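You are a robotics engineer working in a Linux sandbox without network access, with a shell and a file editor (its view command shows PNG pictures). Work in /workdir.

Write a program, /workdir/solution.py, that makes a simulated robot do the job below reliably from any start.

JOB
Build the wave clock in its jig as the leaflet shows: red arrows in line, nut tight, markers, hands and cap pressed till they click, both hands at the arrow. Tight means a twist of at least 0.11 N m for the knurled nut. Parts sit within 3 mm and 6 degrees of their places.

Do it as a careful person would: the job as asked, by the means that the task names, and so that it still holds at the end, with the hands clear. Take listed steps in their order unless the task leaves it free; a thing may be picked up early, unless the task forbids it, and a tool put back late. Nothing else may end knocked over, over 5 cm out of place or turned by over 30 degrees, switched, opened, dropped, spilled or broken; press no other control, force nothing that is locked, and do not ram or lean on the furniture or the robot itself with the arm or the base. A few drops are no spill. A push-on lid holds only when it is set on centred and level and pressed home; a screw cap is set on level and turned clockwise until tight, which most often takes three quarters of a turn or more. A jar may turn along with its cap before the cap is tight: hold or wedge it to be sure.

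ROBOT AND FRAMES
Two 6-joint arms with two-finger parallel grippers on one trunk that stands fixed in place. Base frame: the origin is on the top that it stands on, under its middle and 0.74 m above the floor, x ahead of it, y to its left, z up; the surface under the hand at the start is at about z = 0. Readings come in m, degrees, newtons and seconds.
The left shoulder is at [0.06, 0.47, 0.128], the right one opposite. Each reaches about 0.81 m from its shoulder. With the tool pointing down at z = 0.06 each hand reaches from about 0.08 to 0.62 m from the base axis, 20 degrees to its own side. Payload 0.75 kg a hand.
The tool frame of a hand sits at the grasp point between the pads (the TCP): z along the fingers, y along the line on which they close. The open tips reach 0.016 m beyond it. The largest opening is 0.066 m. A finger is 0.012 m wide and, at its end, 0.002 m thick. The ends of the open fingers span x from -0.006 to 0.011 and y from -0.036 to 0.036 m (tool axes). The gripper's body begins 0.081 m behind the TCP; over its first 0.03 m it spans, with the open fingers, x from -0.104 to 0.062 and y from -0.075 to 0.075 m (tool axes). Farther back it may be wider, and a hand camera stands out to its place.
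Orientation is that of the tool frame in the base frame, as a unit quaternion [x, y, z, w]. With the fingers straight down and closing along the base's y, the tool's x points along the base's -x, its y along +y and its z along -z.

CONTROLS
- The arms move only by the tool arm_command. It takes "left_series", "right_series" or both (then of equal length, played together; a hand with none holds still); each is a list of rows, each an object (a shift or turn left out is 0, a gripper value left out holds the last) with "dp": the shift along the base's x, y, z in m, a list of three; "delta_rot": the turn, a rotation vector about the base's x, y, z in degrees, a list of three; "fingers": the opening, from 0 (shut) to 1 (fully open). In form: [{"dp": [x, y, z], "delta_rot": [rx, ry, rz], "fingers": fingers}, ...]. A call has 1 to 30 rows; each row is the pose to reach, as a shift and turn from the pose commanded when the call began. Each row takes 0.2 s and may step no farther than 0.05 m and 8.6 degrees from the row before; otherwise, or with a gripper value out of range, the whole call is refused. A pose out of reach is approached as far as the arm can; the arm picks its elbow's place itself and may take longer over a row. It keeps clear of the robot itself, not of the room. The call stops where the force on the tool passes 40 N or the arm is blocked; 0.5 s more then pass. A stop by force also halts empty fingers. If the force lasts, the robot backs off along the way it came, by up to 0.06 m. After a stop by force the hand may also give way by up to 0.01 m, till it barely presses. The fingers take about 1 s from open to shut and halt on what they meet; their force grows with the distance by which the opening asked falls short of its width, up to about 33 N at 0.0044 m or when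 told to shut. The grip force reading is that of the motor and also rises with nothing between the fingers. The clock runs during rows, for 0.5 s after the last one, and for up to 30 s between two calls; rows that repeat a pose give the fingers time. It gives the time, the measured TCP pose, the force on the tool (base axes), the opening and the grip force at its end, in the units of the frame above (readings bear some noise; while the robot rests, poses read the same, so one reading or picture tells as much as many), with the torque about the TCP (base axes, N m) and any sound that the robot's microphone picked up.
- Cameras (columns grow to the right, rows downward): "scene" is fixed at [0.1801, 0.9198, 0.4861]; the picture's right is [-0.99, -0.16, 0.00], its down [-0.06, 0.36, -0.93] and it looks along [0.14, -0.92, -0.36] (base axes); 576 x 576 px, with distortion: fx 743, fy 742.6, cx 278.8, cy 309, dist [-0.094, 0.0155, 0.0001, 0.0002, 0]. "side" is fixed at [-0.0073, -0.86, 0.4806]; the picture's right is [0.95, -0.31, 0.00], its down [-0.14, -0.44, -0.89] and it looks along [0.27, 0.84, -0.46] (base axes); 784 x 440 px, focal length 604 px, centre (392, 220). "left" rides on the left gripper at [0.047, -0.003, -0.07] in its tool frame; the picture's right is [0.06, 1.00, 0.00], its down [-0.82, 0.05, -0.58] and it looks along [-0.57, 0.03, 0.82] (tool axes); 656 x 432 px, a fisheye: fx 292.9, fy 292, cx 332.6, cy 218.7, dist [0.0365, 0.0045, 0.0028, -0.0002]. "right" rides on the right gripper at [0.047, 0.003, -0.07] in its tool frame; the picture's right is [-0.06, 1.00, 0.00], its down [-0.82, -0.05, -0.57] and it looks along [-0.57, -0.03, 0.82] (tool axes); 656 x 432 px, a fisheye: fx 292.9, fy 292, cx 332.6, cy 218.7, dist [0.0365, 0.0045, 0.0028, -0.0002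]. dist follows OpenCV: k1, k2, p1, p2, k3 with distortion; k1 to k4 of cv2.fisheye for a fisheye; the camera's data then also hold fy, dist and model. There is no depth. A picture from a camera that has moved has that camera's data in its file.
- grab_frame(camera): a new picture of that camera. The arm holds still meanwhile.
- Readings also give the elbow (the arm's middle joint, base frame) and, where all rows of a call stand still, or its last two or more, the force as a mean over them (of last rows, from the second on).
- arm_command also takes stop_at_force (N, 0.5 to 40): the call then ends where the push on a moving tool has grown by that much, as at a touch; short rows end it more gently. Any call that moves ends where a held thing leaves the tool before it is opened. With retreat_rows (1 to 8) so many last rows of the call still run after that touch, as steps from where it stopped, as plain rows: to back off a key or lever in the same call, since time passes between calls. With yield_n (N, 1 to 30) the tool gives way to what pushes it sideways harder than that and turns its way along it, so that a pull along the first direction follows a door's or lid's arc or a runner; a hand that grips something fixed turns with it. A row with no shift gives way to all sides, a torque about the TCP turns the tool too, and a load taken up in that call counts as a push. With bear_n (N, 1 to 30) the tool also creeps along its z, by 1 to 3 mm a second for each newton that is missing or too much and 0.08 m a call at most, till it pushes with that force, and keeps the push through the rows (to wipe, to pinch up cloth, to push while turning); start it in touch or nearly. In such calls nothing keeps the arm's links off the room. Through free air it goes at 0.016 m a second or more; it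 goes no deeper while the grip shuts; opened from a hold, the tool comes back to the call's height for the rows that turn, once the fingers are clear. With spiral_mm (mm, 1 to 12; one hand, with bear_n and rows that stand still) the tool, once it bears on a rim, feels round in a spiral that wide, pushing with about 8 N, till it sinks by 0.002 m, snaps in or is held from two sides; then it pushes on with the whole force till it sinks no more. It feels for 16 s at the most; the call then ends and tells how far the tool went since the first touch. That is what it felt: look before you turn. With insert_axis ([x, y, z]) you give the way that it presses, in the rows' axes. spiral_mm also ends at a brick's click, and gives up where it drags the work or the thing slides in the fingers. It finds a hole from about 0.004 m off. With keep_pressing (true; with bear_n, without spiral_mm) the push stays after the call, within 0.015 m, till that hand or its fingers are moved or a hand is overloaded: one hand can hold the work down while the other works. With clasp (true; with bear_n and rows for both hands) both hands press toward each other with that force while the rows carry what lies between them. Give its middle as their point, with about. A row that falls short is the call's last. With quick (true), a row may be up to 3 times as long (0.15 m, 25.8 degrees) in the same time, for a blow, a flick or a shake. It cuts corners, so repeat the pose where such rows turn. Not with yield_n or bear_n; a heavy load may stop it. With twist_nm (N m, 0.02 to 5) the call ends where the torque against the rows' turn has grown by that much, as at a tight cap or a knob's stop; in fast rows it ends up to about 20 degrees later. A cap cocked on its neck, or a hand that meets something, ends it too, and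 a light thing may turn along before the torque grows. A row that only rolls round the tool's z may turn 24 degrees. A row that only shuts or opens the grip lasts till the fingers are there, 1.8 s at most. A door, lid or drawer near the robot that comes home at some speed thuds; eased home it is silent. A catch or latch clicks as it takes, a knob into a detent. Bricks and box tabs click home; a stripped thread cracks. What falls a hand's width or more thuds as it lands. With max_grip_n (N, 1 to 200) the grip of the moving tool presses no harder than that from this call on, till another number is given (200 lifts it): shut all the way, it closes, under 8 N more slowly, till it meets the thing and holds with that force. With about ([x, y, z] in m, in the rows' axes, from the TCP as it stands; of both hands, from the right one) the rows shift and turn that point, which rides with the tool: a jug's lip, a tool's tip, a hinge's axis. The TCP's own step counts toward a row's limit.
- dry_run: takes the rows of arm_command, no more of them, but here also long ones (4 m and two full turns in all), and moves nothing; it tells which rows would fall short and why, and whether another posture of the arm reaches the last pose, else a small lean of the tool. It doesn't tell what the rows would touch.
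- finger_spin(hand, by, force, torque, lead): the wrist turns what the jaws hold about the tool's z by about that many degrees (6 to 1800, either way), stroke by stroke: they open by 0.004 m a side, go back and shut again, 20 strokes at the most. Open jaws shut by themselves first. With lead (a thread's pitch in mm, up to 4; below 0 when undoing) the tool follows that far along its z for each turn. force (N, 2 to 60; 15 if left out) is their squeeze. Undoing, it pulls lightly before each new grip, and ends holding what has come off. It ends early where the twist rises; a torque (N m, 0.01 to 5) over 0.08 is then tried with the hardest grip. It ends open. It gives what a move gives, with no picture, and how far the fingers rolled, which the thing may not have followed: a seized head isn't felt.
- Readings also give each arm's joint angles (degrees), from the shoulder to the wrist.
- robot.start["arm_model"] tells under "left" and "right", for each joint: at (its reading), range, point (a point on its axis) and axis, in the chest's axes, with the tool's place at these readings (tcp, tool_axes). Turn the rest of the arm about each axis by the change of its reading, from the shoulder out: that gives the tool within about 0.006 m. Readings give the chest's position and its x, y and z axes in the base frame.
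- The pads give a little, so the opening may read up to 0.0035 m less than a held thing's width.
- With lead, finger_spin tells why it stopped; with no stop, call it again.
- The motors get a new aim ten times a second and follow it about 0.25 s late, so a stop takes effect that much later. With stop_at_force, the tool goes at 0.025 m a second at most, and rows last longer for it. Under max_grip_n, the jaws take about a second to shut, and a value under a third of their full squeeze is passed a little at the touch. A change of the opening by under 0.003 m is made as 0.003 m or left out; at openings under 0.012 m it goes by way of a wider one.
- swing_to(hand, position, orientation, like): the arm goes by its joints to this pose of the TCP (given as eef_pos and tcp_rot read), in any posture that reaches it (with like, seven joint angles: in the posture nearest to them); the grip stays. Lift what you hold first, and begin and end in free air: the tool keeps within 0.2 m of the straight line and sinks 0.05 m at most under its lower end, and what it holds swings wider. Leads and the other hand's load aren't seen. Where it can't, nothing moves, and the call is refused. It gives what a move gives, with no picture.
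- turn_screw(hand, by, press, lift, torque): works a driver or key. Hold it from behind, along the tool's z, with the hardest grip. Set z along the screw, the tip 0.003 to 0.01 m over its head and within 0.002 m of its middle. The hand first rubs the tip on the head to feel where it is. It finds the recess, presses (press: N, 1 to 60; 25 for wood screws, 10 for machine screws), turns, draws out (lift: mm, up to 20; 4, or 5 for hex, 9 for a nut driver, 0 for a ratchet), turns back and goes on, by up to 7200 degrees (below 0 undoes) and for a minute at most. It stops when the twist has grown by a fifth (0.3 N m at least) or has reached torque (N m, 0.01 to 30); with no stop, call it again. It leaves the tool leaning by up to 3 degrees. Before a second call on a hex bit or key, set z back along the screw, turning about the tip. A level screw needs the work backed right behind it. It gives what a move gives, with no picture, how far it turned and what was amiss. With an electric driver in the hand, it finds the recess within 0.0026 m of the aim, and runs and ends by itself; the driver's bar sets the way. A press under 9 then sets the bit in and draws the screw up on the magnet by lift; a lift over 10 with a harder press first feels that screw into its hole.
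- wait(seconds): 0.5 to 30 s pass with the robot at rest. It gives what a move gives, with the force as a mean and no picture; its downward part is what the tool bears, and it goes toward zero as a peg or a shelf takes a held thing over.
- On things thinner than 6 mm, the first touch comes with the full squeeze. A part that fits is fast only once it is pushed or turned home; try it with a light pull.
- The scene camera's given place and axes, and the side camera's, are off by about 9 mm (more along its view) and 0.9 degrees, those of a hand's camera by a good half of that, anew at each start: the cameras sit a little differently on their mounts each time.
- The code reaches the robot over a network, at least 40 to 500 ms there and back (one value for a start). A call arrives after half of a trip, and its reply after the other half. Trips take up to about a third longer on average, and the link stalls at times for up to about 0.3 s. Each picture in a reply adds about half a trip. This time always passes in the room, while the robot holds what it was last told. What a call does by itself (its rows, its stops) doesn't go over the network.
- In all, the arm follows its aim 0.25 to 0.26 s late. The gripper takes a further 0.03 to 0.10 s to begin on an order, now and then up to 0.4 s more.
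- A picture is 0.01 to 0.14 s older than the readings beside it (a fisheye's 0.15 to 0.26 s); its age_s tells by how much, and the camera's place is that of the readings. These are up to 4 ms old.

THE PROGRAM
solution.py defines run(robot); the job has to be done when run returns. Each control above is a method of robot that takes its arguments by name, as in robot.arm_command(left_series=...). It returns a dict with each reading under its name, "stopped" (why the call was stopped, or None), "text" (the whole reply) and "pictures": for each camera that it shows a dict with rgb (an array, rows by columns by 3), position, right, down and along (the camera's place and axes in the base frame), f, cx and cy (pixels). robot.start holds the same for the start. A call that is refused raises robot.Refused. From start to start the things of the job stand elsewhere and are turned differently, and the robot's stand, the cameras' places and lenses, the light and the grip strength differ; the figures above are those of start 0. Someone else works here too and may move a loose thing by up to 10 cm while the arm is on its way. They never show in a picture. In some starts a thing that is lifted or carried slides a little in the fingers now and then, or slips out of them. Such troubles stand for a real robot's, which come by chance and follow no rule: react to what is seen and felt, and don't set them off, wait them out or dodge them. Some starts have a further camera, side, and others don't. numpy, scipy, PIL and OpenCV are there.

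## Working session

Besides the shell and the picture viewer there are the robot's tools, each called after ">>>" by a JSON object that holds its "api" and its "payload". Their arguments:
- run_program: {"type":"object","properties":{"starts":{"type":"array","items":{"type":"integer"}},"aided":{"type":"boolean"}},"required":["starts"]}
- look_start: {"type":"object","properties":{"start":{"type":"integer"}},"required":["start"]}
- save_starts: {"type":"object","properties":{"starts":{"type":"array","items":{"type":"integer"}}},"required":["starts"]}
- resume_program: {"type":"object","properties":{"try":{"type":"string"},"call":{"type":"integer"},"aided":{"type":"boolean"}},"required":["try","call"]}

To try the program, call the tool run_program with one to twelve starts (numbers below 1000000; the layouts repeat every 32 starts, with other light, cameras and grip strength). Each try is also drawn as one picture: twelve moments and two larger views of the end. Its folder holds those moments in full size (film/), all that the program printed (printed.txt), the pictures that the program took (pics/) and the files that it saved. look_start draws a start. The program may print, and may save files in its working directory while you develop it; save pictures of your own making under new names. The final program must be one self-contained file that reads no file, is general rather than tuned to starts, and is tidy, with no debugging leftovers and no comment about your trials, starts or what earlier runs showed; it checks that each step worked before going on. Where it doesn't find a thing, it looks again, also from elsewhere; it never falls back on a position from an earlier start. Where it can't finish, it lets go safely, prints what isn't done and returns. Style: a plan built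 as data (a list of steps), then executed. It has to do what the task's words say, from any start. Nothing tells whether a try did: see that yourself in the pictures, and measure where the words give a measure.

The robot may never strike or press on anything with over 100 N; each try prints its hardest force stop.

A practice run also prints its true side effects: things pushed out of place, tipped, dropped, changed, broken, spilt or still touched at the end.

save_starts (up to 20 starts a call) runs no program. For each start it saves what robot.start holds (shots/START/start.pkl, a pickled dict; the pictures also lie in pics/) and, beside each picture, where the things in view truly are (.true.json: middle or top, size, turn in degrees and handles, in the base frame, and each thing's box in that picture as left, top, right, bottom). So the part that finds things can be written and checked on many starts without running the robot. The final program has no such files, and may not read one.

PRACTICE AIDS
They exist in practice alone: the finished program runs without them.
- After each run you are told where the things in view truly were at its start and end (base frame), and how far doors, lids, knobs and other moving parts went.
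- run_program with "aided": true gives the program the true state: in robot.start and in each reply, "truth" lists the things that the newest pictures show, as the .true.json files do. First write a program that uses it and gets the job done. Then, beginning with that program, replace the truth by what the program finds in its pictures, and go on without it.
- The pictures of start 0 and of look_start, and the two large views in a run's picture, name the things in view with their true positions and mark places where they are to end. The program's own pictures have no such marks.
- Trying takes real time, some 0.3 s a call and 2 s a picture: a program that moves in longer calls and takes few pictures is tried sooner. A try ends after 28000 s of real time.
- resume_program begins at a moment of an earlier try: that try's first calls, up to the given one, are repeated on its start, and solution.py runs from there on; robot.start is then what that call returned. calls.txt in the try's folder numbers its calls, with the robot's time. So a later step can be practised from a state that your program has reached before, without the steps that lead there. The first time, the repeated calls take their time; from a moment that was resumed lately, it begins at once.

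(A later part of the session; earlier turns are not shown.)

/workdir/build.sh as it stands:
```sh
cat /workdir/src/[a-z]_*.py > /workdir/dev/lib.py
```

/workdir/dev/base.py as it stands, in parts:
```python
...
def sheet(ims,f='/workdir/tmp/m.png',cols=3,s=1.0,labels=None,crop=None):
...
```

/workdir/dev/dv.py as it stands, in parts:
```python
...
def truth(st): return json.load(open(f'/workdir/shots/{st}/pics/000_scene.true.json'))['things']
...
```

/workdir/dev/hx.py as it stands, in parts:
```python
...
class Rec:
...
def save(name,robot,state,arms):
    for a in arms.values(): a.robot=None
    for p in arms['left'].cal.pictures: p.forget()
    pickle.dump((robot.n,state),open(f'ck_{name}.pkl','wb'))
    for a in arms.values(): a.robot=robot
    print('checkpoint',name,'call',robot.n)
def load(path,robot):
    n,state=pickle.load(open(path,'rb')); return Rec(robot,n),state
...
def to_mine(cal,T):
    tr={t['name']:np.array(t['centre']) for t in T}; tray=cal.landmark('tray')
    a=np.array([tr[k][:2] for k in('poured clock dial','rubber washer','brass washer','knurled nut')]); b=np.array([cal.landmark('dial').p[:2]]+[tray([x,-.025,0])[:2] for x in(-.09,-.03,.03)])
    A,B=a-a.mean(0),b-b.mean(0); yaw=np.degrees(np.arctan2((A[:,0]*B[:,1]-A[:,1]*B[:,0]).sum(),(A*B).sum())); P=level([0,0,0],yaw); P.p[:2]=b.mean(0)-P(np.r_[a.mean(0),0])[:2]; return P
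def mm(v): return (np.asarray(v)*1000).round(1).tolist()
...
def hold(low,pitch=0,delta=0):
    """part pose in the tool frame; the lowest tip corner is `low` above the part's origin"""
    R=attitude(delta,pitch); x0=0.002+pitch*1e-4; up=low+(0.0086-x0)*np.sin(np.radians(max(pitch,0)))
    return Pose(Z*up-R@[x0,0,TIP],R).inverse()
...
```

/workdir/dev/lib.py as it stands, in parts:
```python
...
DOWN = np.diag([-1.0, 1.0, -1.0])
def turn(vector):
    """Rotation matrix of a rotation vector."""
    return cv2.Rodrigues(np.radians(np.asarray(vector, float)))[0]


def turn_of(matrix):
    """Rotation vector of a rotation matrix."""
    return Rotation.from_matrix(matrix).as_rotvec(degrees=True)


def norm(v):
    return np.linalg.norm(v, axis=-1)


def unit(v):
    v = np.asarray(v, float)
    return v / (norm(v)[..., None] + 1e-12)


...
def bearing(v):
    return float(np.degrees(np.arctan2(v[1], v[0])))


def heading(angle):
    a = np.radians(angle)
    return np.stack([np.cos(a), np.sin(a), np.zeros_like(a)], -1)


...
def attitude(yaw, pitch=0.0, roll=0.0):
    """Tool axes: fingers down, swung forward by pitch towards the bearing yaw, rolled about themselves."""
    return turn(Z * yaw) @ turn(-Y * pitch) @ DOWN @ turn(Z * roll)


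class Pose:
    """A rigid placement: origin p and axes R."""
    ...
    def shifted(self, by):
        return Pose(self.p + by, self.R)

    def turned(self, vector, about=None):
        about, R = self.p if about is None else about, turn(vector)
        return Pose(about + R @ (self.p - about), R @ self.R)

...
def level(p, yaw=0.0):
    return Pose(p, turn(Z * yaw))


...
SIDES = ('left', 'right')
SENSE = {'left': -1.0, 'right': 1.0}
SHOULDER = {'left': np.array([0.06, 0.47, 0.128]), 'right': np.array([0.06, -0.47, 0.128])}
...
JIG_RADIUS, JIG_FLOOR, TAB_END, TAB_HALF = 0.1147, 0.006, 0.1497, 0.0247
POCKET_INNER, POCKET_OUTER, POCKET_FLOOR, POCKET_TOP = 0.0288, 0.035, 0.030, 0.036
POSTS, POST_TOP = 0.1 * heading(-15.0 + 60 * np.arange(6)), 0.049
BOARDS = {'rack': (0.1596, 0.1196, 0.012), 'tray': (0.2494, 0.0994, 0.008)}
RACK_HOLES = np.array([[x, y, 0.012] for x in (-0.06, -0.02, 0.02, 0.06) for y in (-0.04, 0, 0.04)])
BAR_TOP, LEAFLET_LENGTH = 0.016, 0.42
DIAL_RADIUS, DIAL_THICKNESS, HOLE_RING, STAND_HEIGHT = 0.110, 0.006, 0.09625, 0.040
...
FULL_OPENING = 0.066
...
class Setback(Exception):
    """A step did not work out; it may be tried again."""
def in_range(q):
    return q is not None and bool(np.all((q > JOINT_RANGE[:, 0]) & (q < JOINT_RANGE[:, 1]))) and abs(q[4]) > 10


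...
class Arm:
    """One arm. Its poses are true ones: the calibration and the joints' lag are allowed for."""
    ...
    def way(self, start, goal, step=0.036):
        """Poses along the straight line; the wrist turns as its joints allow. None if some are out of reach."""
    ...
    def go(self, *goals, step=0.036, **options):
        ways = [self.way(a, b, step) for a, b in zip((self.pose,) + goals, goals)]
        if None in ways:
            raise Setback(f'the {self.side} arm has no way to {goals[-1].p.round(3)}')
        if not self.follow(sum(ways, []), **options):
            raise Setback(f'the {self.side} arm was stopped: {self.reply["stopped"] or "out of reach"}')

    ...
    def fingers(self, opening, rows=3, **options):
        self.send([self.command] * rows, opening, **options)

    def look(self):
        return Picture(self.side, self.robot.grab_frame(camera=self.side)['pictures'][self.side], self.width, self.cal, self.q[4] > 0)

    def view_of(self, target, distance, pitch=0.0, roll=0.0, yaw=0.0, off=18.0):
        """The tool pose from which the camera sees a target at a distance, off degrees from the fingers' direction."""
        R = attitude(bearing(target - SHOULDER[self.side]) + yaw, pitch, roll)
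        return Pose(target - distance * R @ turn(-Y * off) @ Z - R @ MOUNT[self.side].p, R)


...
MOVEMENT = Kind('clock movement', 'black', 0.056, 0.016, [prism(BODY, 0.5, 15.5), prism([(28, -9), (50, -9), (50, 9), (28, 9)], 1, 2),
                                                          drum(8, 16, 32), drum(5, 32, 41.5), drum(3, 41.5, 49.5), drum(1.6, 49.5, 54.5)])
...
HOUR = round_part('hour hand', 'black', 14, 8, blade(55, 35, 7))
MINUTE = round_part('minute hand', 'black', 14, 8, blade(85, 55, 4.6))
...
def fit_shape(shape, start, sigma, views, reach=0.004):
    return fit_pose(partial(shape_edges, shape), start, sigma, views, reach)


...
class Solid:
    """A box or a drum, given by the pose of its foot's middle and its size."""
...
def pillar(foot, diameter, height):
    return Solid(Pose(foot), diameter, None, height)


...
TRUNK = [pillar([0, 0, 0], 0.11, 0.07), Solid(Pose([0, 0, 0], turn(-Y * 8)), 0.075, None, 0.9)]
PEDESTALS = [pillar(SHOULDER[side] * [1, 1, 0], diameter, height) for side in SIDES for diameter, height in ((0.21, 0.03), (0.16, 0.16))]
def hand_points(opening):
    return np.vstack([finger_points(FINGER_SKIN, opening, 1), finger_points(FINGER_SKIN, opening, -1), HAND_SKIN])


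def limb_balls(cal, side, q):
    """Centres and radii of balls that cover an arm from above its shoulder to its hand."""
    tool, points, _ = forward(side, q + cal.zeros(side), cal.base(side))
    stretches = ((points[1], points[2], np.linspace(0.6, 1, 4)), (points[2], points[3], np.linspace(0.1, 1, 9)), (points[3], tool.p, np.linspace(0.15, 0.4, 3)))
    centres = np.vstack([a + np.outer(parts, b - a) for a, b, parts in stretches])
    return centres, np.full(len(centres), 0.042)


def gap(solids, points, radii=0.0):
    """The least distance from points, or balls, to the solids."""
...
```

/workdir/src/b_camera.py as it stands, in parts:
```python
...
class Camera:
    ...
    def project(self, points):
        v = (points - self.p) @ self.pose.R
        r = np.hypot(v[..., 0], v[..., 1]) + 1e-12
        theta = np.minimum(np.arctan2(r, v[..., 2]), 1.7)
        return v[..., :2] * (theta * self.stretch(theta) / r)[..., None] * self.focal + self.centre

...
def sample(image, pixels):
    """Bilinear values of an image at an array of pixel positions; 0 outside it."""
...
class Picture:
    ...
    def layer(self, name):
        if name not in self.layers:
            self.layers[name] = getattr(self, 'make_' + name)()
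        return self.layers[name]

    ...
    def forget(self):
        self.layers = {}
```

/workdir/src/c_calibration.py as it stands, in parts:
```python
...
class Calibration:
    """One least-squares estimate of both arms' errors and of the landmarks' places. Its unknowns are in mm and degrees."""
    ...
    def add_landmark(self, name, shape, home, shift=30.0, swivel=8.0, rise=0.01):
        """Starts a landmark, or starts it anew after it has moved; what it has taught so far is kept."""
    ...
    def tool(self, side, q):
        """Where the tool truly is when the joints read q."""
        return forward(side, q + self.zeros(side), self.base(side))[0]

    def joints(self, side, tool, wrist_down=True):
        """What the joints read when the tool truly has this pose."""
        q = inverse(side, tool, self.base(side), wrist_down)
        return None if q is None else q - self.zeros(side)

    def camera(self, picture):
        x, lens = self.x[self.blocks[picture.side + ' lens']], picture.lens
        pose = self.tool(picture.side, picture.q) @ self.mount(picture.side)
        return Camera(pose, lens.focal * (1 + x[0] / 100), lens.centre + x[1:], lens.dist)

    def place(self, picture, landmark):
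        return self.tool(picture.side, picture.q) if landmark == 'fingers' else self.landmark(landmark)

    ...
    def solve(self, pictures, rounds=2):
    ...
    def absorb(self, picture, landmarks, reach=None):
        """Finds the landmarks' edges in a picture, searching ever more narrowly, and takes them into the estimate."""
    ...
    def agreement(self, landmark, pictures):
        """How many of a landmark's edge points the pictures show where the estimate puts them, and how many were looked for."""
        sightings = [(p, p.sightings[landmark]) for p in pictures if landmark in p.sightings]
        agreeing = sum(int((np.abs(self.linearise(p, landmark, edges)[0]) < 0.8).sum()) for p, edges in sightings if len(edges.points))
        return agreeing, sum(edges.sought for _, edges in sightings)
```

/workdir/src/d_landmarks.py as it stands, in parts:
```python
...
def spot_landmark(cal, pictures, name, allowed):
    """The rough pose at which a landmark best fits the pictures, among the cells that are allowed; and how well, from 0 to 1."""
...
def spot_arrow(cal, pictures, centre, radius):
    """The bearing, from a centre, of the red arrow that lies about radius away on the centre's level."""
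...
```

View /workdir/tmp/m.png

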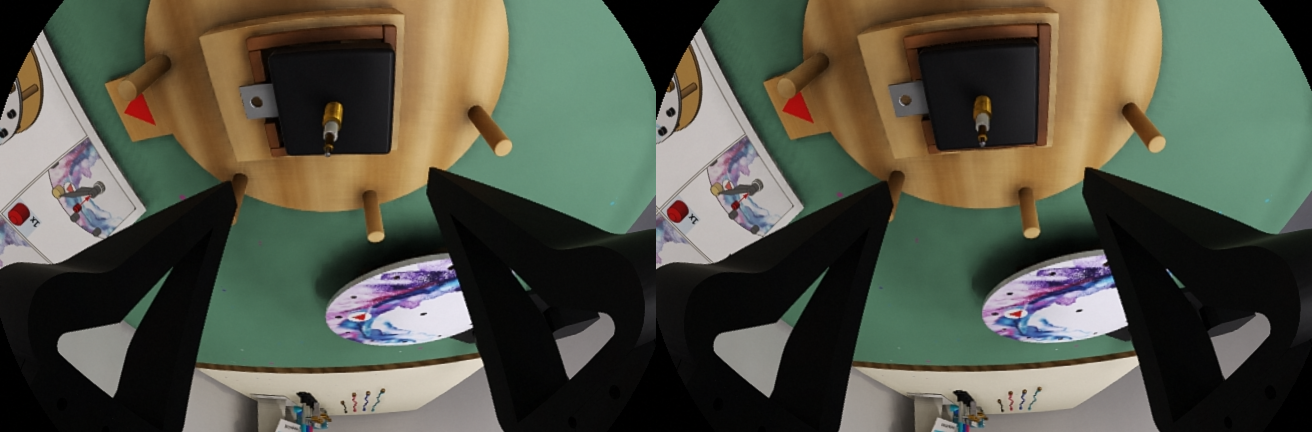

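```bash
cd /workdir
cat > src/h_bench.py <<'E'


# ---------------------------------------------------------------- the workplace

CRUISE = 0.115
TABLE = Solid(Pose([0.3, 0, -0.1]), 3, 3, 0.1)
STAND_SIZE = 0.15
REST = {side: Pose([0.27, SHOULDER[side][1] * 0.95, 0.22], DOWN) for side in SIDES}
VIEWS = [(-22, 0, 0), (10, 70, -20), (5, -70, 20), (25, 0, 35), (-10, 100, 40), (20, -20, -40), (-10, -100, -30), (-35, 0, 30), (35, 0, 0), (0, 150, 0), (-40, 0, -30)]


@dataclass(eq=False)
class Part:
    """A part on the bench or in the clock. Until it has been examined its pose is only a rough place."""
    kind: Kind
    pose: Pose
    fitted: bool = False

    def solids(self):
        if self.kind is MOVEMENT:
            return [Solid(self.pose, 0.056, 0.056, 0.016), Solid(self.pose, 0.008, None, 0.032), Solid(self.pose, 0.005, None, 0.0545),
                    Solid(self.pose @ level([0.039, 0, 0]), 0.022, 0.018, 0.002)]
        solids = [Solid(self.pose, self.kind.width, None, self.kind.height)]
        if self.kind in (HOUR, MINUTE):
            length, breadth = self.kind.solids[1].max(0)[:2]
            solids.append(Solid(self.pose @ level([length / 2, 0, 0]), length, 2 * breadth, 0.0015))
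        return solids


class Bench:
    """What is known of the workplace, and how the arms get about in it."""

    def __init__(self, robot):
        self.robot, self.cal = robot, Calibration()
        self.arms = {side: Arm(robot, side, self.cal) for side in SIDES}
        self.left, self.right = self.arms.values()
        self.leaflet, self.stand, self.dial, self.parts = None, None, None, []

    def landmark(self, name):
        return self.cal.landmark(name)

    def tall_solids(self):
        foot, length = (self.leaflet, LEAFLET_LENGTH + 0.04) if self.leaflet else (level([0.48, 0.04, 0]), 0.66)
        return TRUNK + PEDESTALS + [Solid(foot @ Pose(X * 0.005, turn(Y * 30)), 0.02, length, 0.31)]

    def solids(self, without=()):
        """All that a hand could run into, the table included."""
        solids = [TABLE] + [solid for part in self.parts if part not in without for solid in part.solids()]
        if 'jig' in self.cal.homes:
            jig = self.landmark('jig')
            solids += [Solid(jig, 2 * JIG_RADIUS, None, JIG_FLOOR), Solid(jig @ level([0.008, 0, 0]), 0.096, 0.08, POCKET_FLOOR),
                       Solid(jig, 2 * POCKET_OUTER, 2 * POCKET_OUTER, POCKET_TOP), Solid(jig @ level([0.12, 0, 0]), 0.06, 2 * TAB_HALF, JIG_FLOOR)]
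            solids += [pillar(jig(post), 0.012, POST_TOP) for post in POSTS]
        solids += [Solid(self.landmark(name), *size) for name, size in BOARDS.items() if name in self.cal.homes]
        if 'tray' in self.cal.homes:
            solids += [Solid(self.landmark('tray') @ level([x, -0.025, 0]), 0.008, 0.034, BAR_TOP) for x in (-0.09, -0.03, 0.03)]
        if self.stand:
            solids.append(self.stand)
        if self.dial and 'dial' not in without:
            solids.append(Solid(self.dial @ level(-Z * DIAL_THICKNESS), 2 * DIAL_RADIUS, None, DIAL_THICKNESS))
        return solids

    def headroom(self, arm, pose):
        """How far an arm with its tool at this pose stays from the tall things and from itself; negative if it cannot get there."""
        q = arm.joints(pose)
        if not in_range(q):
            return -1.0
        hand, tall = pose(hand_points(0.04)[::3]), self.tall_solids()
        centres, radii = limb_balls(self.cal, arm.side, q)
        upper_arm = np.vstack([SHOULDER[arm.side] + np.outer([0, 0.5], centres[0] - SHOULDER[arm.side]), centres[:3]])
        return min(gap(tall, hand), gap(tall + [TABLE], centres[3:], radii[3:]), norm(hand[:, None] - upper_arm).min() - 0.045)

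    def route(self, arm, goal, height=CRUISE, start=None):
        """Waypoints up to a height, across and down to the goal, that keep clear of the tall things; None if there are none."""
        start = start or arm.pose
        least = min(0.015, self.headroom(arm, goal) - 0.003, max(self.headroom(arm, start), 0) - 0.003)
        for level_z, detour in itertools.product((height, height + 0.06), (None, 0.34, 0.26)):
            up, over = (pose.shifted(Z * max(0, level_z - pose.p[2])) for pose in (start, goal))
            stops = [up, over, goal]
            if detour:
                first, last, shoulder = arm.joints(up), arm.joints(over), SHOULDER[arm.side]
                if first is None or last is None:
                    continue
                middle = self.cal.tool(arm.side, (first + last) / 2)
                outward = heading(np.clip(bearing(middle.p - shoulder) * SENSE[arm.side], -70, 65) * SENSE[arm.side])
                stops.insert(1, Pose(shoulder * [1, 1, 0] + detour * outward + Z * max(up.p[2], over.p[2]), middle.R))
            stops = [b for a, b in zip([start] + stops, stops) if norm(b.p - a.p) > 0.002 or norm(turn_of(b.R @ a.R.T)) > 1] or [goal]
            ways = [arm.way(a, b) for a, b in zip([start] + stops, stops)]
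            if None not in ways and all(self.headroom(arm, pose) > least for pose in sum(ways, [])[2::2]):
                return stops
        return None

    def travel(self, arm, goal, height=CRUISE, alone=True, **options):
        """Takes an arm to the goal by a clear route, after sending the other arm out of the way."""
        other = self.left if arm is self.right else self.right
        if alone and abs(other.pose.p[1] - goal.p[1]) < 0.4 and norm(other.pose.p - REST[other.side].p) > 0.03:
            self.travel(other, REST[other.side], alone=False)
        stops = self.route(arm, goal, height)
        if stops is None:
            raise Setback(f'the {arm.side} arm has no clear way to {goal.p.round(3)}')
        arm.go(*stops, **options)

    def viewpoints(self, arm, target, distance, views=VIEWS):
        """Tool poses, clear of everything, from which an arm's camera sees the target."""
        for pitch, roll, yaw in views:
            pose = arm.view_of(target, distance, pitch, roll, yaw)
            if self.headroom(arm, pose) > 0.025 and gap(self.solids(), pose(hand_points(FULL_OPENING))) > 0.025 and self.route(arm, pose):
                yield pose

    def looks(self, arm, target, distance, views=VIEWS):
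        """Pictures of the target from one viewpoint after the other, for as long as more are asked for."""
        for pose in self.viewpoints(arm, target, distance, views):
            self.travel(arm, pose, opening=FULL_OPENING, rest=2)
            yield arm.look()

    def view(self, picture):
        return picture, self.cal.camera(picture)

    def learn_fingers(self, arm):
        """Places the camera against the fingers."""
        self.travel(arm, REST[arm.side].turned(Y * 15).shifted(X * 0.05), alone=False, opening=FULL_OPENING)
        for opening in (0.018, FULL_OPENING):
            arm.fingers(opening, 5)
            self.cal.absorb(arm.look(), ['fingers'])

    def find_landmark(self, arm, name, around, allowed):
        """Looks about a place until the landmark's edges are found, and enters it into the calibration."""
        around = np.array([*around, 0.02])
        for picture in self.looks(arm, around, 0.35, [(-8, 0, 0)] + VIEWS):
            pose, score = spot_landmark(self.cal, [picture], name, allowed)
            if score < 0.45:
                continue
            shape = partial(board_shape, name) if name in BOARDS else dial_shape if name == 'dial' else jig_shape
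            if name not in BOARDS:
                plain = partial(dial_shape, hours=(), centre=False) if name == 'dial' else partial(jig_shape, turned=False)
                pose = fit_shape(plain, pose, (20, 20, 0.01, 0.01, 0.01, 0.01), [self.view(picture)], 0.02).pose
                yaw = spot_arrow(self.cal, [picture], pose.p + Z * JIG_FLOOR * (name == 'jig'), 0.07 if name == 'dial' else 0.13)
                if yaw is None:
                    continue
                pose = level(pose.p, yaw)
            fit = fit_shape(shape, pose, (15, 15, 8, 2, 2, 5), [self.view(picture)], 0.015 if name in BOARDS else 0.008)
            if fit.support > 0.4 and fit.count > 35:
                self.cal.add_landmark(name, shape, level([*fit.pose.p[:2], pose.p[2]], fit.pose.yaw))
                self.cal.absorb(picture, [name], 14)
                return picture
        raise Setback(f'the {name} was not found')

    def tour(self, arm, target, count):
        """Calibrates an arm on pictures of the landmarks from several sides."""
        for picture in itertools.islice(self.looks(arm, target, 0.2), count):
            self.cal.absorb(picture, self.landmarks())
            picture.forget()

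    def landmarks(self):
        return [name for name in self.cal.homes if isinstance(name, str)]

    def find_leaflet(self):
        """The leaflet's foot is the first pale edge beyond the jig."""
        jig = self.landmark('jig').p
        pose, score = spot_landmark(self.cal, self.scenes(), 'leaflet', lambda cells: cells[..., 0] > jig[0] + JIG_RADIUS)
        self.leaflet = pose if score > 0.5 else self.leaflet

    def scenes(self):
        return [picture for picture in self.cal.pictures if 'fingers' not in picture.sightings]

    def calibrate(self):
        """Finds the dial, the jig, the rack and the tray, and calibrates both arms on them."""
        def within(x, y):
            return lambda cells: (cells[..., 0] > x[0]) & (cells[..., 0] < x[1]) & (cells[..., 1] > y[0]) & (cells[..., 1] < y[1])

        for arm in self.arms.values():
            self.learn_fingers(arm)
        self.find_landmark(self.left, 'dial', (0.27, 0.31), within((0.03, 0.52), (0.14, 0.52)))
        self.tour(self.left, self.landmark('dial').p, 5)
        self.find_landmark(self.left, 'jig', (0.3, 0.05), within((0.12, 0.48), (-0.1, 0.22)))
        self.find_leaflet()
        self.tour(self.left, self.landmark('jig').p + Z * 0.02, 6)
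        self.find_leaflet()
        self.find_landmark(self.right, 'tray', (0.36, -0.2), within((0.3, 0.62), (-0.4, -0.03)))
        self.find_landmark(self.right, 'rack', (0.26, -0.19), within((0.08, self.landmark('tray').p[0] - 0.08), (-0.4, -0.03)))
        boards = (self.landmark('rack').p + self.landmark('tray').p) / 2
        for picture in itertools.islice(self.looks(self.right, boards, 0.2), 5):
            self.cal.absorb(picture, list(BOARDS))
        self.tour(self.right, self.landmark('rack').p, 2)
        self.tour(self.right, self.landmark('jig').p + Z * 0.02, 5)
        for picture in self.scenes():
            self.cal.absorb(picture, self.landmarks())
            picture.forget()
        self.cal.solve(self.cal.pictures)
        self.find_leaflet()
        self.dial = self.landmark('dial')
        self.stand = pillar(self.dial.p * [1, 1, 0], STAND_SIZE, STAND_HEIGHT)
E
sh build.sh
cat > solution.py <<'E'
import sys; sys.path.insert(0,'/workdir/dev')
from hx import *
def run(robot):
    robot=Rec(robot); b=Bench(robot); t=time.process_time()
    b.calibrate(); cal=b.cal
    print('cpu %.0f'%(time.process_time()-t),'calls',robot.n,[(n,mm(cal.landmark(n).p[:2]),round(cal.landmark(n).yaw,1),'%d/%d'%cal.agreement(n,cal.pictures)) for n in b.landmarks()],'leaf',b.leaflet and (mm(b.leaflet.p),round(b.leaflet.yaw)))
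    P=[]
    for arm,x,y in ((b.right,.1,-.03),(b.right,.06,-.2),(b.right,.2,-.36),(b.right,.38,-.38),(b.right,.56,-.3),(b.right,.4,-.08),(b.left,.14,.08)):
        n=0
        for p in itertools.islice(b.looks(arm,np.array([x,y,0]),0.28,[(-8,0,0),(0,80,0),(0,-80,0)]+VIEWS),2): P.append(p); n+=1
        if n<2: print('views',x,y,n)
    b.travel(b.left,REST['left'])
    b.robot=None; b.survey=P
    for p in P: p.forget()
    save('cal',robot,b,b.arms)
E
```

```text
(no output)
```

>>> {"api": "run_program", "payload": {"starts": [28,6,19,4]}}

```text
start 28: the program ran to its end; ended at 239 s after 104 calls; force stops 0; side effects: none; picture: runs/019_start28/film.png
truly, at the start (base frame, m): clock movement middle [0.306, -0.412, 0.027], turned 58.0 degrees; poured clock dial middle [0.154, 0.251, 0.043], turned -122.0 degrees; rubber washer middle [0.411, -0.143, 0.018], turned -82.0 degrees; brass washer middle [0.419, -0.203, 0.017], turned -82.0 degrees; knurled nut middle [0.427, -0.262, 0.019], turned -82.0 degrees; large hour marker middle [0.149, -0.064, 0.008], turned -65.0 degrees; large hour marker middle [0.032, -0.079, 0.008], turned 33.0 degrees; large hour marker middle [0.141, -0.225, 0.008], turned -110.0 degrees; large hour marker middle [0.159, -0.281, 0.014], turned -101.0 degrees; small hour marker middle [0.333, 0.03, 0.014], turned 70.0 degrees; small hour marker middle [0.123, -0.021, 0.008], turned -53.0 degrees; small hour marker middle [0.206, -0.25, 0.014], turned -101.0 degrees; small hour marker middle [0.199, -0.289, 0.014], turned -101.0 degrees; small hour marker middle [0.303, -0.114, 0.008], turned 105.0 degrees; small hour marker middle [0.297, -0.213, 0.006], turned 77.0 degrees; small hour marker middle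 [0.245, -0.257, 0.014], turned -101.0 degrees
truly, at the end (base frame, m): clock movement middle [0.306, -0.412, 0.027], turned 58.0 degrees; poured clock dial middle [0.154, 0.251, 0.043], turned -122.0 degrees; rubber washer middle [0.411, -0.143, 0.018], turned -82.0 degrees; brass washer middle [0.419, -0.203, 0.017], turned -82.0 degrees; knurled nut middle [0.427, -0.262, 0.019], turned -82.0 degrees; large hour marker middle [0.149, -0.064, 0.008], turned -65.0 degrees; large hour marker middle [0.032, -0.079, 0.008], turned 33.0 degrees; large hour marker middle [0.141, -0.225, 0.008], turned -110.0 degrees; large hour marker middle [0.159, -0.281, 0.014], turned -101.0 degrees; small hour marker middle [0.333, 0.03, 0.014], turned 70.0 degrees; small hour marker middle [0.123, -0.021, 0.008], turned -53.0 degrees; small hour marker middle [0.206, -0.25, 0.014], turned -101.0 degrees; small hour marker middle [0.199, -0.289, 0.014], turned -101.0 degrees; small hour marker middle [0.303, -0.114, 0.008], turned 105.0 degrees; small hour marker middle [0.297, -0.213, 0.006], turned 77.0 degrees; small hour marker middle [0.245, -0.257, 0.014], turned -101.0 degrees
cpu 5 calls 69 [('dial', [158.7, 251.1], -31.9, '1650/2095'), ('jig', [255.2, 50.2], 0.3, '1592/2538'), ('tray', [454.1, -228.3], -81.8, '638/1017'), ('rack', [216.1, -230.4], -100.7, '616/808')] leaf ([468.0, 180.0, 0.0], -6)
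checkpoint cal call 104

start 6: the program ran to its end; ended at 250 s after 98 calls; force stops 0; side effects: none; picture: runs/019_start6/film.png
truly, at the start (base frame, m): clock movement middle [0.287, -0.346, 0.027], turned -15.0 degrees; poured clock dial middle [0.279, 0.329, 0.043], turned -115.0 degrees; rubber washer middle [0.41, -0.145, 0.018], turned -90.0 degrees; brass washer middle [0.41, -0.205, 0.017], turned -90.0 degrees; knurled nut middle [0.41, -0.265, 0.019], turned -90.0 degrees; large hour marker middle [0.163, -0.083, 0.008], turned 75.0 degrees; large hour marker middle [0.252, -0.17, 0.014], turned -90.0 degrees; large hour marker middle [0.102, -0.148, 0.008], turned -138.0 degrees; large hour marker middle [0.166, -0.303, 0.008], turned -93.0 degrees; small hour marker middle [0.384, -0.087, 0.008], turned -11.0 degrees; small hour marker middle [0.292, -0.17, 0.014], turned -90.0 degrees; small hour marker middle [0.292, -0.21, 0.014], turned -90.0 degrees; small hour marker middle [0.292, -0.25, 0.014], turned -90.0 degrees; small hour marker middle [0.37, -0.133, 0.006], turned 96.0 degrees; small hour marker middle [0.332, -0.17, 0.014], turned -90.0 degrees; small hour marker middle [0.332, -0.21, 0.014], turned -90.0 degrees
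truly, at the end (base frame, m): clock movement middle [0.287, -0.346, 0.027], turned -15.0 degrees; poured clock dial middle [0.279, 0.329, 0.043], turned -115.0 degrees; rubber washer middle [0.41, -0.145, 0.018], turned -90.0 degrees; brass washer middle [0.41, -0.205, 0.017], turned -90.0 degrees; knurled nut middle [0.41, -0.265, 0.019], turned -90.0 degrees; large hour marker middle [0.163, -0.083, 0.008], turned 75.0 degrees; large hour marker middle [0.252, -0.17, 0.014], turned -90.0 degrees; large hour marker middle [0.102, -0.148, 0.008], turned -138.0 degrees; large hour marker middle [0.166, -0.303, 0.008], turned -93.0 degrees; small hour marker middle [0.384, -0.087, 0.008], turned -11.0 degrees; small hour marker middle [0.292, -0.17, 0.014], turned -90.0 degrees; small hour marker middle [0.292, -0.21, 0.014], turned -90.0 degrees; small hour marker middle [0.292, -0.25, 0.014], turned -90.0 degrees; small hour marker middle [0.37, -0.133, 0.006], turned 96.0 degrees; small hour marker middle [0.332, -0.17, 0.014], turned -90.0 degrees; small hour marker middle [0.332, -0.21, 0.014], turned -90.0 degrees
cpu 5 calls 66 [('dial', [282.9, 329.7], -24.6, '1354/1702'), ('jig', [354.2, 50.4], -0.0, '1592/2326'), ('tray', [438.9, -234.8], -90.1, '928/1204'), ('rack', [296.1, -189.8], -90.0, '867/986')] leaf ([552.0, 76.0, 0.0], -9)
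checkpoint cal call 98

start 19: the program ran to its end; ended at 230 s after 98 calls; force stops 0; side effects: none; picture: runs/019_start19/film.png
truly, at the start (base frame, m): clock movement middle [0.107, -0.285, 0.027], turned 15.0 degrees; poured clock dial middle [0.265, 0.336, 0.043], turned -105.0 degrees; rubber washer middle [0.36, -0.095, 0.018], turned -90.0 degrees; brass washer middle [0.36, -0.155, 0.017], turned -90.0 degrees; knurled nut middle [0.36, -0.215, 0.019], turned -90.0 degrees; large hour marker middle [0.14, 0.0, 0.008], turned 6.0 degrees; large hour marker middle [0.145, -0.071, 0.008], turned -95.0 degrees; large hour marker middle [0.103, -0.152, 0.008], turned -80.0 degrees; large hour marker middle [0.281, -0.296, 0.008], turned -24.0 degrees; small hour marker middle [0.242, -0.08, 0.014], turned -90.0 degrees; small hour marker middle [0.242, -0.12, 0.014], turned -90.0 degrees; small hour marker middle [0.242, -0.16, 0.014], turned -90.0 degrees; small hour marker middle [0.242, -0.2, 0.014], turned -90.0 degrees; small hour marker middle [0.327, -0.068, 0.008], turned -134.0 degrees; small hour marker middle [0.282, -0.12, 0.014], turned -90.0 degrees; small hour marker middle [0.282, -0.16, 0.014], turned -90.0 degrees
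truly, at the end (base frame, m): clock movement middle [0.107, -0.285, 0.027], turned 15.0 degrees; poured clock dial middle [0.265, 0.336, 0.043], turned -105.0 degrees; rubber washer middle [0.36, -0.095, 0.018], turned -90.0 degrees; brass washer middle [0.36, -0.155, 0.017], turned -90.0 degrees; knurled nut middle [0.36, -0.215, 0.019], turned -90.0 degrees; large hour marker middle [0.14, 0.0, 0.008], turned 6.0 degrees; large hour marker middle [0.145, -0.071, 0.008], turned -95.0 degrees; large hour marker middle [0.103, -0.152, 0.008], turned -80.0 degrees; large hour marker middle [0.281, -0.296, 0.008], turned -24.0 degrees; small hour marker middle [0.242, -0.08, 0.014], turned -90.0 degrees; small hour marker middle [0.242, -0.12, 0.014], turned -90.0 degrees; small hour marker middle [0.242, -0.16, 0.014], turned -90.0 degrees; small hour marker middle [0.242, -0.2, 0.014], turned -90.0 degrees; small hour marker middle [0.327, -0.068, 0.008], turned -134.0 degrees; small hour marker middle [0.282, -0.12, 0.014], turned -90.0 degrees; small hour marker middle [0.282, -0.16, 0.014], turned -90.0 degrees
cpu 4 calls 66 [('dial', [257.5, 339.3], -14.6, '1555/1953'), ('jig', [293.7, 102.9], 0.4, '1514/2324'), ('tray', [380.4, -181.9], -89.7, '835/1218'), ('rack', [237.1, -137.8], -89.7, '716/1006')] leaf ([480.0, 56.0, 0.0], -6)
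checkpoint cal call 98

start 4: the program ran to its end; ended at 261 s after 101 calls; force stops 0; side effects: none; picture: runs/019_start4/film.png
truly, at the start (base frame, m): clock movement middle [0.288, -0.407, 0.027], turned -147.0 degrees; poured clock dial middle [0.288, 0.282, 0.043], turned -117.0 degrees; rubber washer middle [0.473, -0.167, 0.018], turned -62.0 degrees; brass washer middle [0.501, -0.22, 0.017], turned -62.0 degrees; knurled nut middle [0.529, -0.273, 0.019], turned -62.0 degrees; large hour marker middle [0.244, -0.066, 0.008], turned -68.0 degrees; large hour marker middle [0.312, -0.174, 0.014], turned -87.0 degrees; large hour marker middle [0.287, -0.216, 0.008], turned -51.0 degrees; large hour marker middle [0.251, -0.135, 0.008], turned 177.0 degrees; small hour marker middle [0.223, 0.006, 0.008], turned 115.0 degrees; small hour marker middle [0.338, -0.097, 0.006], turned -176.0 degrees; small hour marker middle [0.354, -0.212, 0.014], turned -87.0 degrees; small hour marker middle [0.356, -0.252, 0.014], turned -87.0 degrees; small hour marker middle [0.39, -0.13, 0.014], turned -87.0 degrees; small hour marker middle [0.392, -0.17, 0.014], turned -87.0 degrees; small hour marker middle [0.394, -0.21, 0.014], turned -87.0 degrees
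truly, at the end (base frame, m): clock movement middle [0.288, -0.407, 0.027], turned -147.0 degrees; poured clock dial middle [0.288, 0.282, 0.043], turned -117.0 degrees; rubber washer middle [0.473, -0.167, 0.018], turned -62.0 degrees; brass washer middle [0.501, -0.22, 0.017], turned -62.0 degrees; knurled nut middle [0.529, -0.273, 0.019], turned -62.0 degrees; large hour marker middle [0.244, -0.066, 0.008], turned -68.0 degrees; large hour marker middle [0.312, -0.174, 0.014], turned -87.0 degrees; large hour marker middle [0.287, -0.216, 0.008], turned -51.0 degrees; large hour marker middle [0.251, -0.135, 0.008], turned 177.0 degrees; small hour marker middle [0.223, 0.006, 0.008], turned 115.0 degrees; small hour marker middle [0.338, -0.097, 0.006], turned -176.0 degrees; small hour marker middle [0.354, -0.212, 0.014], turned -87.0 degrees; small hour marker middle [0.356, -0.252, 0.014], turned -87.0 degrees; small hour marker middle [0.39, -0.13, 0.014], turned -87.0 degrees; small hour marker middle [0.392, -0.17, 0.014], turned -87.0 degrees; small hour marker middle [0.394, -0.21, 0.014], turned -87.0 degrees
cpu 5 calls 70 [('dial', [289.2, 284.8], -27.0, '1478/1859'), ('jig', [351.7, 52.2], -0.0, '1438/2219'), ('tray', [538.7, -233.5], -62.4, '692/1022'), ('rack', [354.6, -190.3], -87.0, '847/1060')] leaf ([572.0, 132.0, 0.0], 0)
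checkpoint cal call 101
```

```bash
cd /workdir/dev; cat >> dv.py <<'E'
def load_bench(run):
    n,b=pickle.load(open(f'/workdir/runs/{run}/ck_cal.pkl','rb')); st=int(run.split('start')[1])%32; T=truth(st)
    from hx import to_mine
    return b,T,to_mine(b.cal,T)
E
cat > s1.py <<'E'
from dv import *
ims=[]
for run in ('019_start28','019_start6','019_start19','019_start4'):
    b,T,F=load_bench(run); S={}
    for p in b.survey+b.cal.scenes():
        cam=b.cal.camera(p); H=p.layer('hue'); Lt=p.layer('smooth').mean(2)
        def add(k,pts):
            pts=np.asarray(pts); u=cam.project(pts); ok=(sample(p.layer('clear'),u)>.99)&(unit(cam.p-pts)[:,2]>.6)&(norm(cam.p-pts)<.36)
            S.setdefault(k,[]).append(np.c_[sample(H,u),sample(Lt,u)][ok])
        for t in T:
            if 'dial' in t['name']: continue
            c=F(t['centre']); o=heading(np.arange(0,360,45.))*(0.007 if 'washer' in t['name'] or 'nut' in t['name'] else 0.015 if 'mov' in t['name'] else 0.003)
            add(t['name'][:5],c+o+Z*(0.002 if 'marker' in t['name'] else -0.012 if 'mov' in t['name'] else 0))
        J=b.landmark('jig'); add('post',J(POSTS+Z*.03)); add('jig',J(0.07*heading(np.arange(0,360,20.))+Z*.006)); add('rack',b.landmark('rack')(RACK_HOLES+[.012,.012,0])); add('rackside',b.landmark('rack')(np.array([[x,y,.006] for x in(-.05,0,.05) for y in (-.06,.06)])))
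    print(run)
    for k,v in S.items(): v=np.vstack(v); print('  %-8s'%k,len(v),*[np.percentile(v[:,i],[10,50,90]).round(2 if i<2 else 3) for i in range(3)])
    ims+=[b.survey[i].rgb for i in (0,5,10)]
sheet(ims[:6],cols=3,s=0.8)
E
python3 s1.py
```

```text
Traceback (most recent call last):
  File "/workdir/dev/s1.py", line 5, in <module>
    for p in b.survey+b.cal.scenes():
                      ^^^^^^^^^^^^
AttributeError: 'Calibration' object has no attribute 'scenes'
```

View /workdir/tmp/m.png

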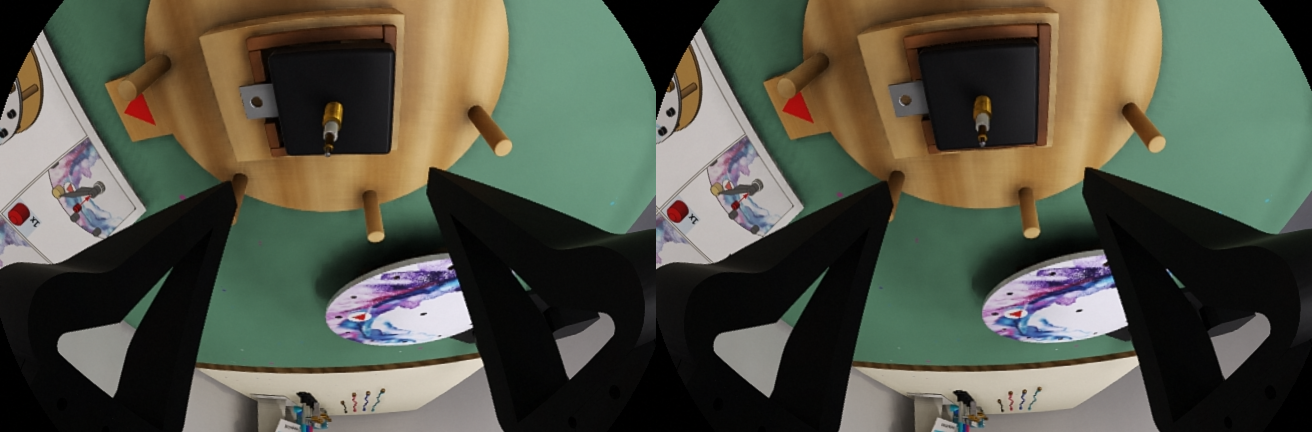

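```bash
cd /workdir/dev; sed -i 's/b.cal.scenes()/b.scenes()/' s1.py; python3 s1.py
```

```text
019_start28
  clock    36 [-0.09 -0.04  0.04] [-0.23 -0.02 -0.  ] [0.003 0.01  0.031]
  rubbe    45 [-0.05 -0.01  0.03] [-0.12 -0.05 -0.02] [0.002 0.002 0.004]
  brass    43 [0.01 0.63 0.77] [-2.8  -2.68 -0.71] [0.072 0.088 0.47 ]
  knurl    48 [-0.05  0.02  0.16] [-0.43 -0.17 -0.1 ] [0.058 0.152 0.55 ]
  large    210 [0.01 0.33 0.64] [-2.78 -2.35 -0.84] [0.068 0.157 0.37 ]
  small    623 [-0.14 -0.05  0.06] [-0.14 -0.05 -0.  ] [0.001 0.006 0.027]
  post     69 [0.36 0.73 0.97] [-1.66 -1.54 -1.15] [0.033 0.056 0.118]
  jig      275 [0.22 0.39 0.64] [-1.45 -1.09 -0.74] [0.065 0.183 0.284]
  rack     124 [0.2  0.28 0.39] [-1.28 -0.94 -0.67] [0.146 0.241 0.298]
  rackside 58 [0.14 0.22 0.34] [-1.05 -0.91 -0.74] [0.009 0.131 0.277]
019_start6
  clock    68 [-0.    0.05  0.33] [-0.45 -0.09 -0.04] [0.002 0.011 0.035]
  rubbe    68 [0.03 0.09 0.18] [-0.21 -0.09 -0.06] [0.001 0.002 0.003]
  brass    60 [0.61 0.76 0.85] [-2.91 -2.72 -2.23] [0.062 0.076 0.094]
  knurl    80 [-0.06  0.08  0.23] [-0.32 -0.18 -0.05] [0.069 0.121 0.202]
  large    239 [-0.14  0.36  0.71] [-2.91 -2.46 -0.56] [0.07  0.156 0.41 ]
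  small    703 [-0.01  0.07  0.2 ] [-0.29 -0.11 -0.05] [0.002 0.005 0.026]
  post     52 [0.49 0.81 1.06] [-1.84 -1.73 -1.44] [0.043 0.062 0.127]
  jig      223 [0.22 0.37 0.64] [-1.57 -1.16 -0.77] [0.092 0.186 0.291]
  rack     143 [0.21 0.27 0.37] [-1.36 -1.03 -0.82] [0.163 0.219 0.285]
  rackside 64 [0.15 0.23 0.42] [-1.33 -0.94 -0.79] [0.026 0.183 0.271]
019_start19
  clock    35 [-0.09 -0.02  0.05] [-0.28 -0.08 -0.03] [0.002 0.012 0.043]
  rubbe    75 [-0.02  0.04  0.12] [-0.18 -0.08 -0.02] [0.001 0.002 0.004]
  brass    72 [0.59 0.84 0.91] [-2.92 -2.6  -2.24] [0.05  0.069 0.153]
  knurl    62 [-0.03  0.12  0.28] [-0.36 -0.18 -0.08] [0.05  0.111 0.151]
  large    204 [-0.15  0.33  0.75] [-2.96 -2.36 -0.62] [0.081 0.257 0.571]
  small    558 [-0.05  0.01  0.1 ] [-0.16 -0.08 -0.03] [0.001 0.005 0.032]
  post     58 [0.59 0.8  1.06] [-1.79 -1.61 -1.39] [0.034 0.06  0.136]
  jig      251 [0.26 0.49 0.75] [-1.57 -1.27 -0.95] [0.057 0.172 0.269]
  rack     116 [0.22 0.32 0.49] [-1.48 -1.15 -0.88] [0.142 0.252 0.342]
  rackside 55 [0.2  0.26 0.32] [-1.28 -1.03 -0.89] [0.024 0.134 0.325]
019_start4
  clock    29 [-0.06  0.    0.23] [-0.55 -0.01  0.01] [0.003 0.018 0.043]
  rubbe    66 [-0.02  0.02  0.17] [-0.21 -0.06 -0.02] [0.001 0.002 0.005]
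  brass    82 [0.58 0.77 0.83] [-2.68 -2.58 -2.22] [0.064 0.082 0.172]
  knurl    64 [-0.01  0.04  0.19] [-0.34 -0.16 -0.07] [0.081 0.114 0.149]
  large    254 [0.11 0.54 0.84] [-2.78 -2.51 -1.3 ] [0.062 0.13  0.505]
  small    513 [-0.09 -0.01  0.11] [-0.13 -0.02  0.02] [0.002 0.007 0.032]
  post     52 [0.52 0.78 0.97] [-1.67 -1.54 -1.29] [0.033 0.065 0.13 ]
  jig      225 [0.31 0.48 0.72] [-1.47 -1.13 -0.8 ] [0.075 0.19  0.306]
  rack     105 [0.31 0.38 0.49] [-1.33 -1.02 -0.8 ] [0.168 0.26  0.325]
  rackside 57 [0.23 0.33 0.42] [-1.18 -0.94 -0.82] [0.026 0.195 0.299]
```

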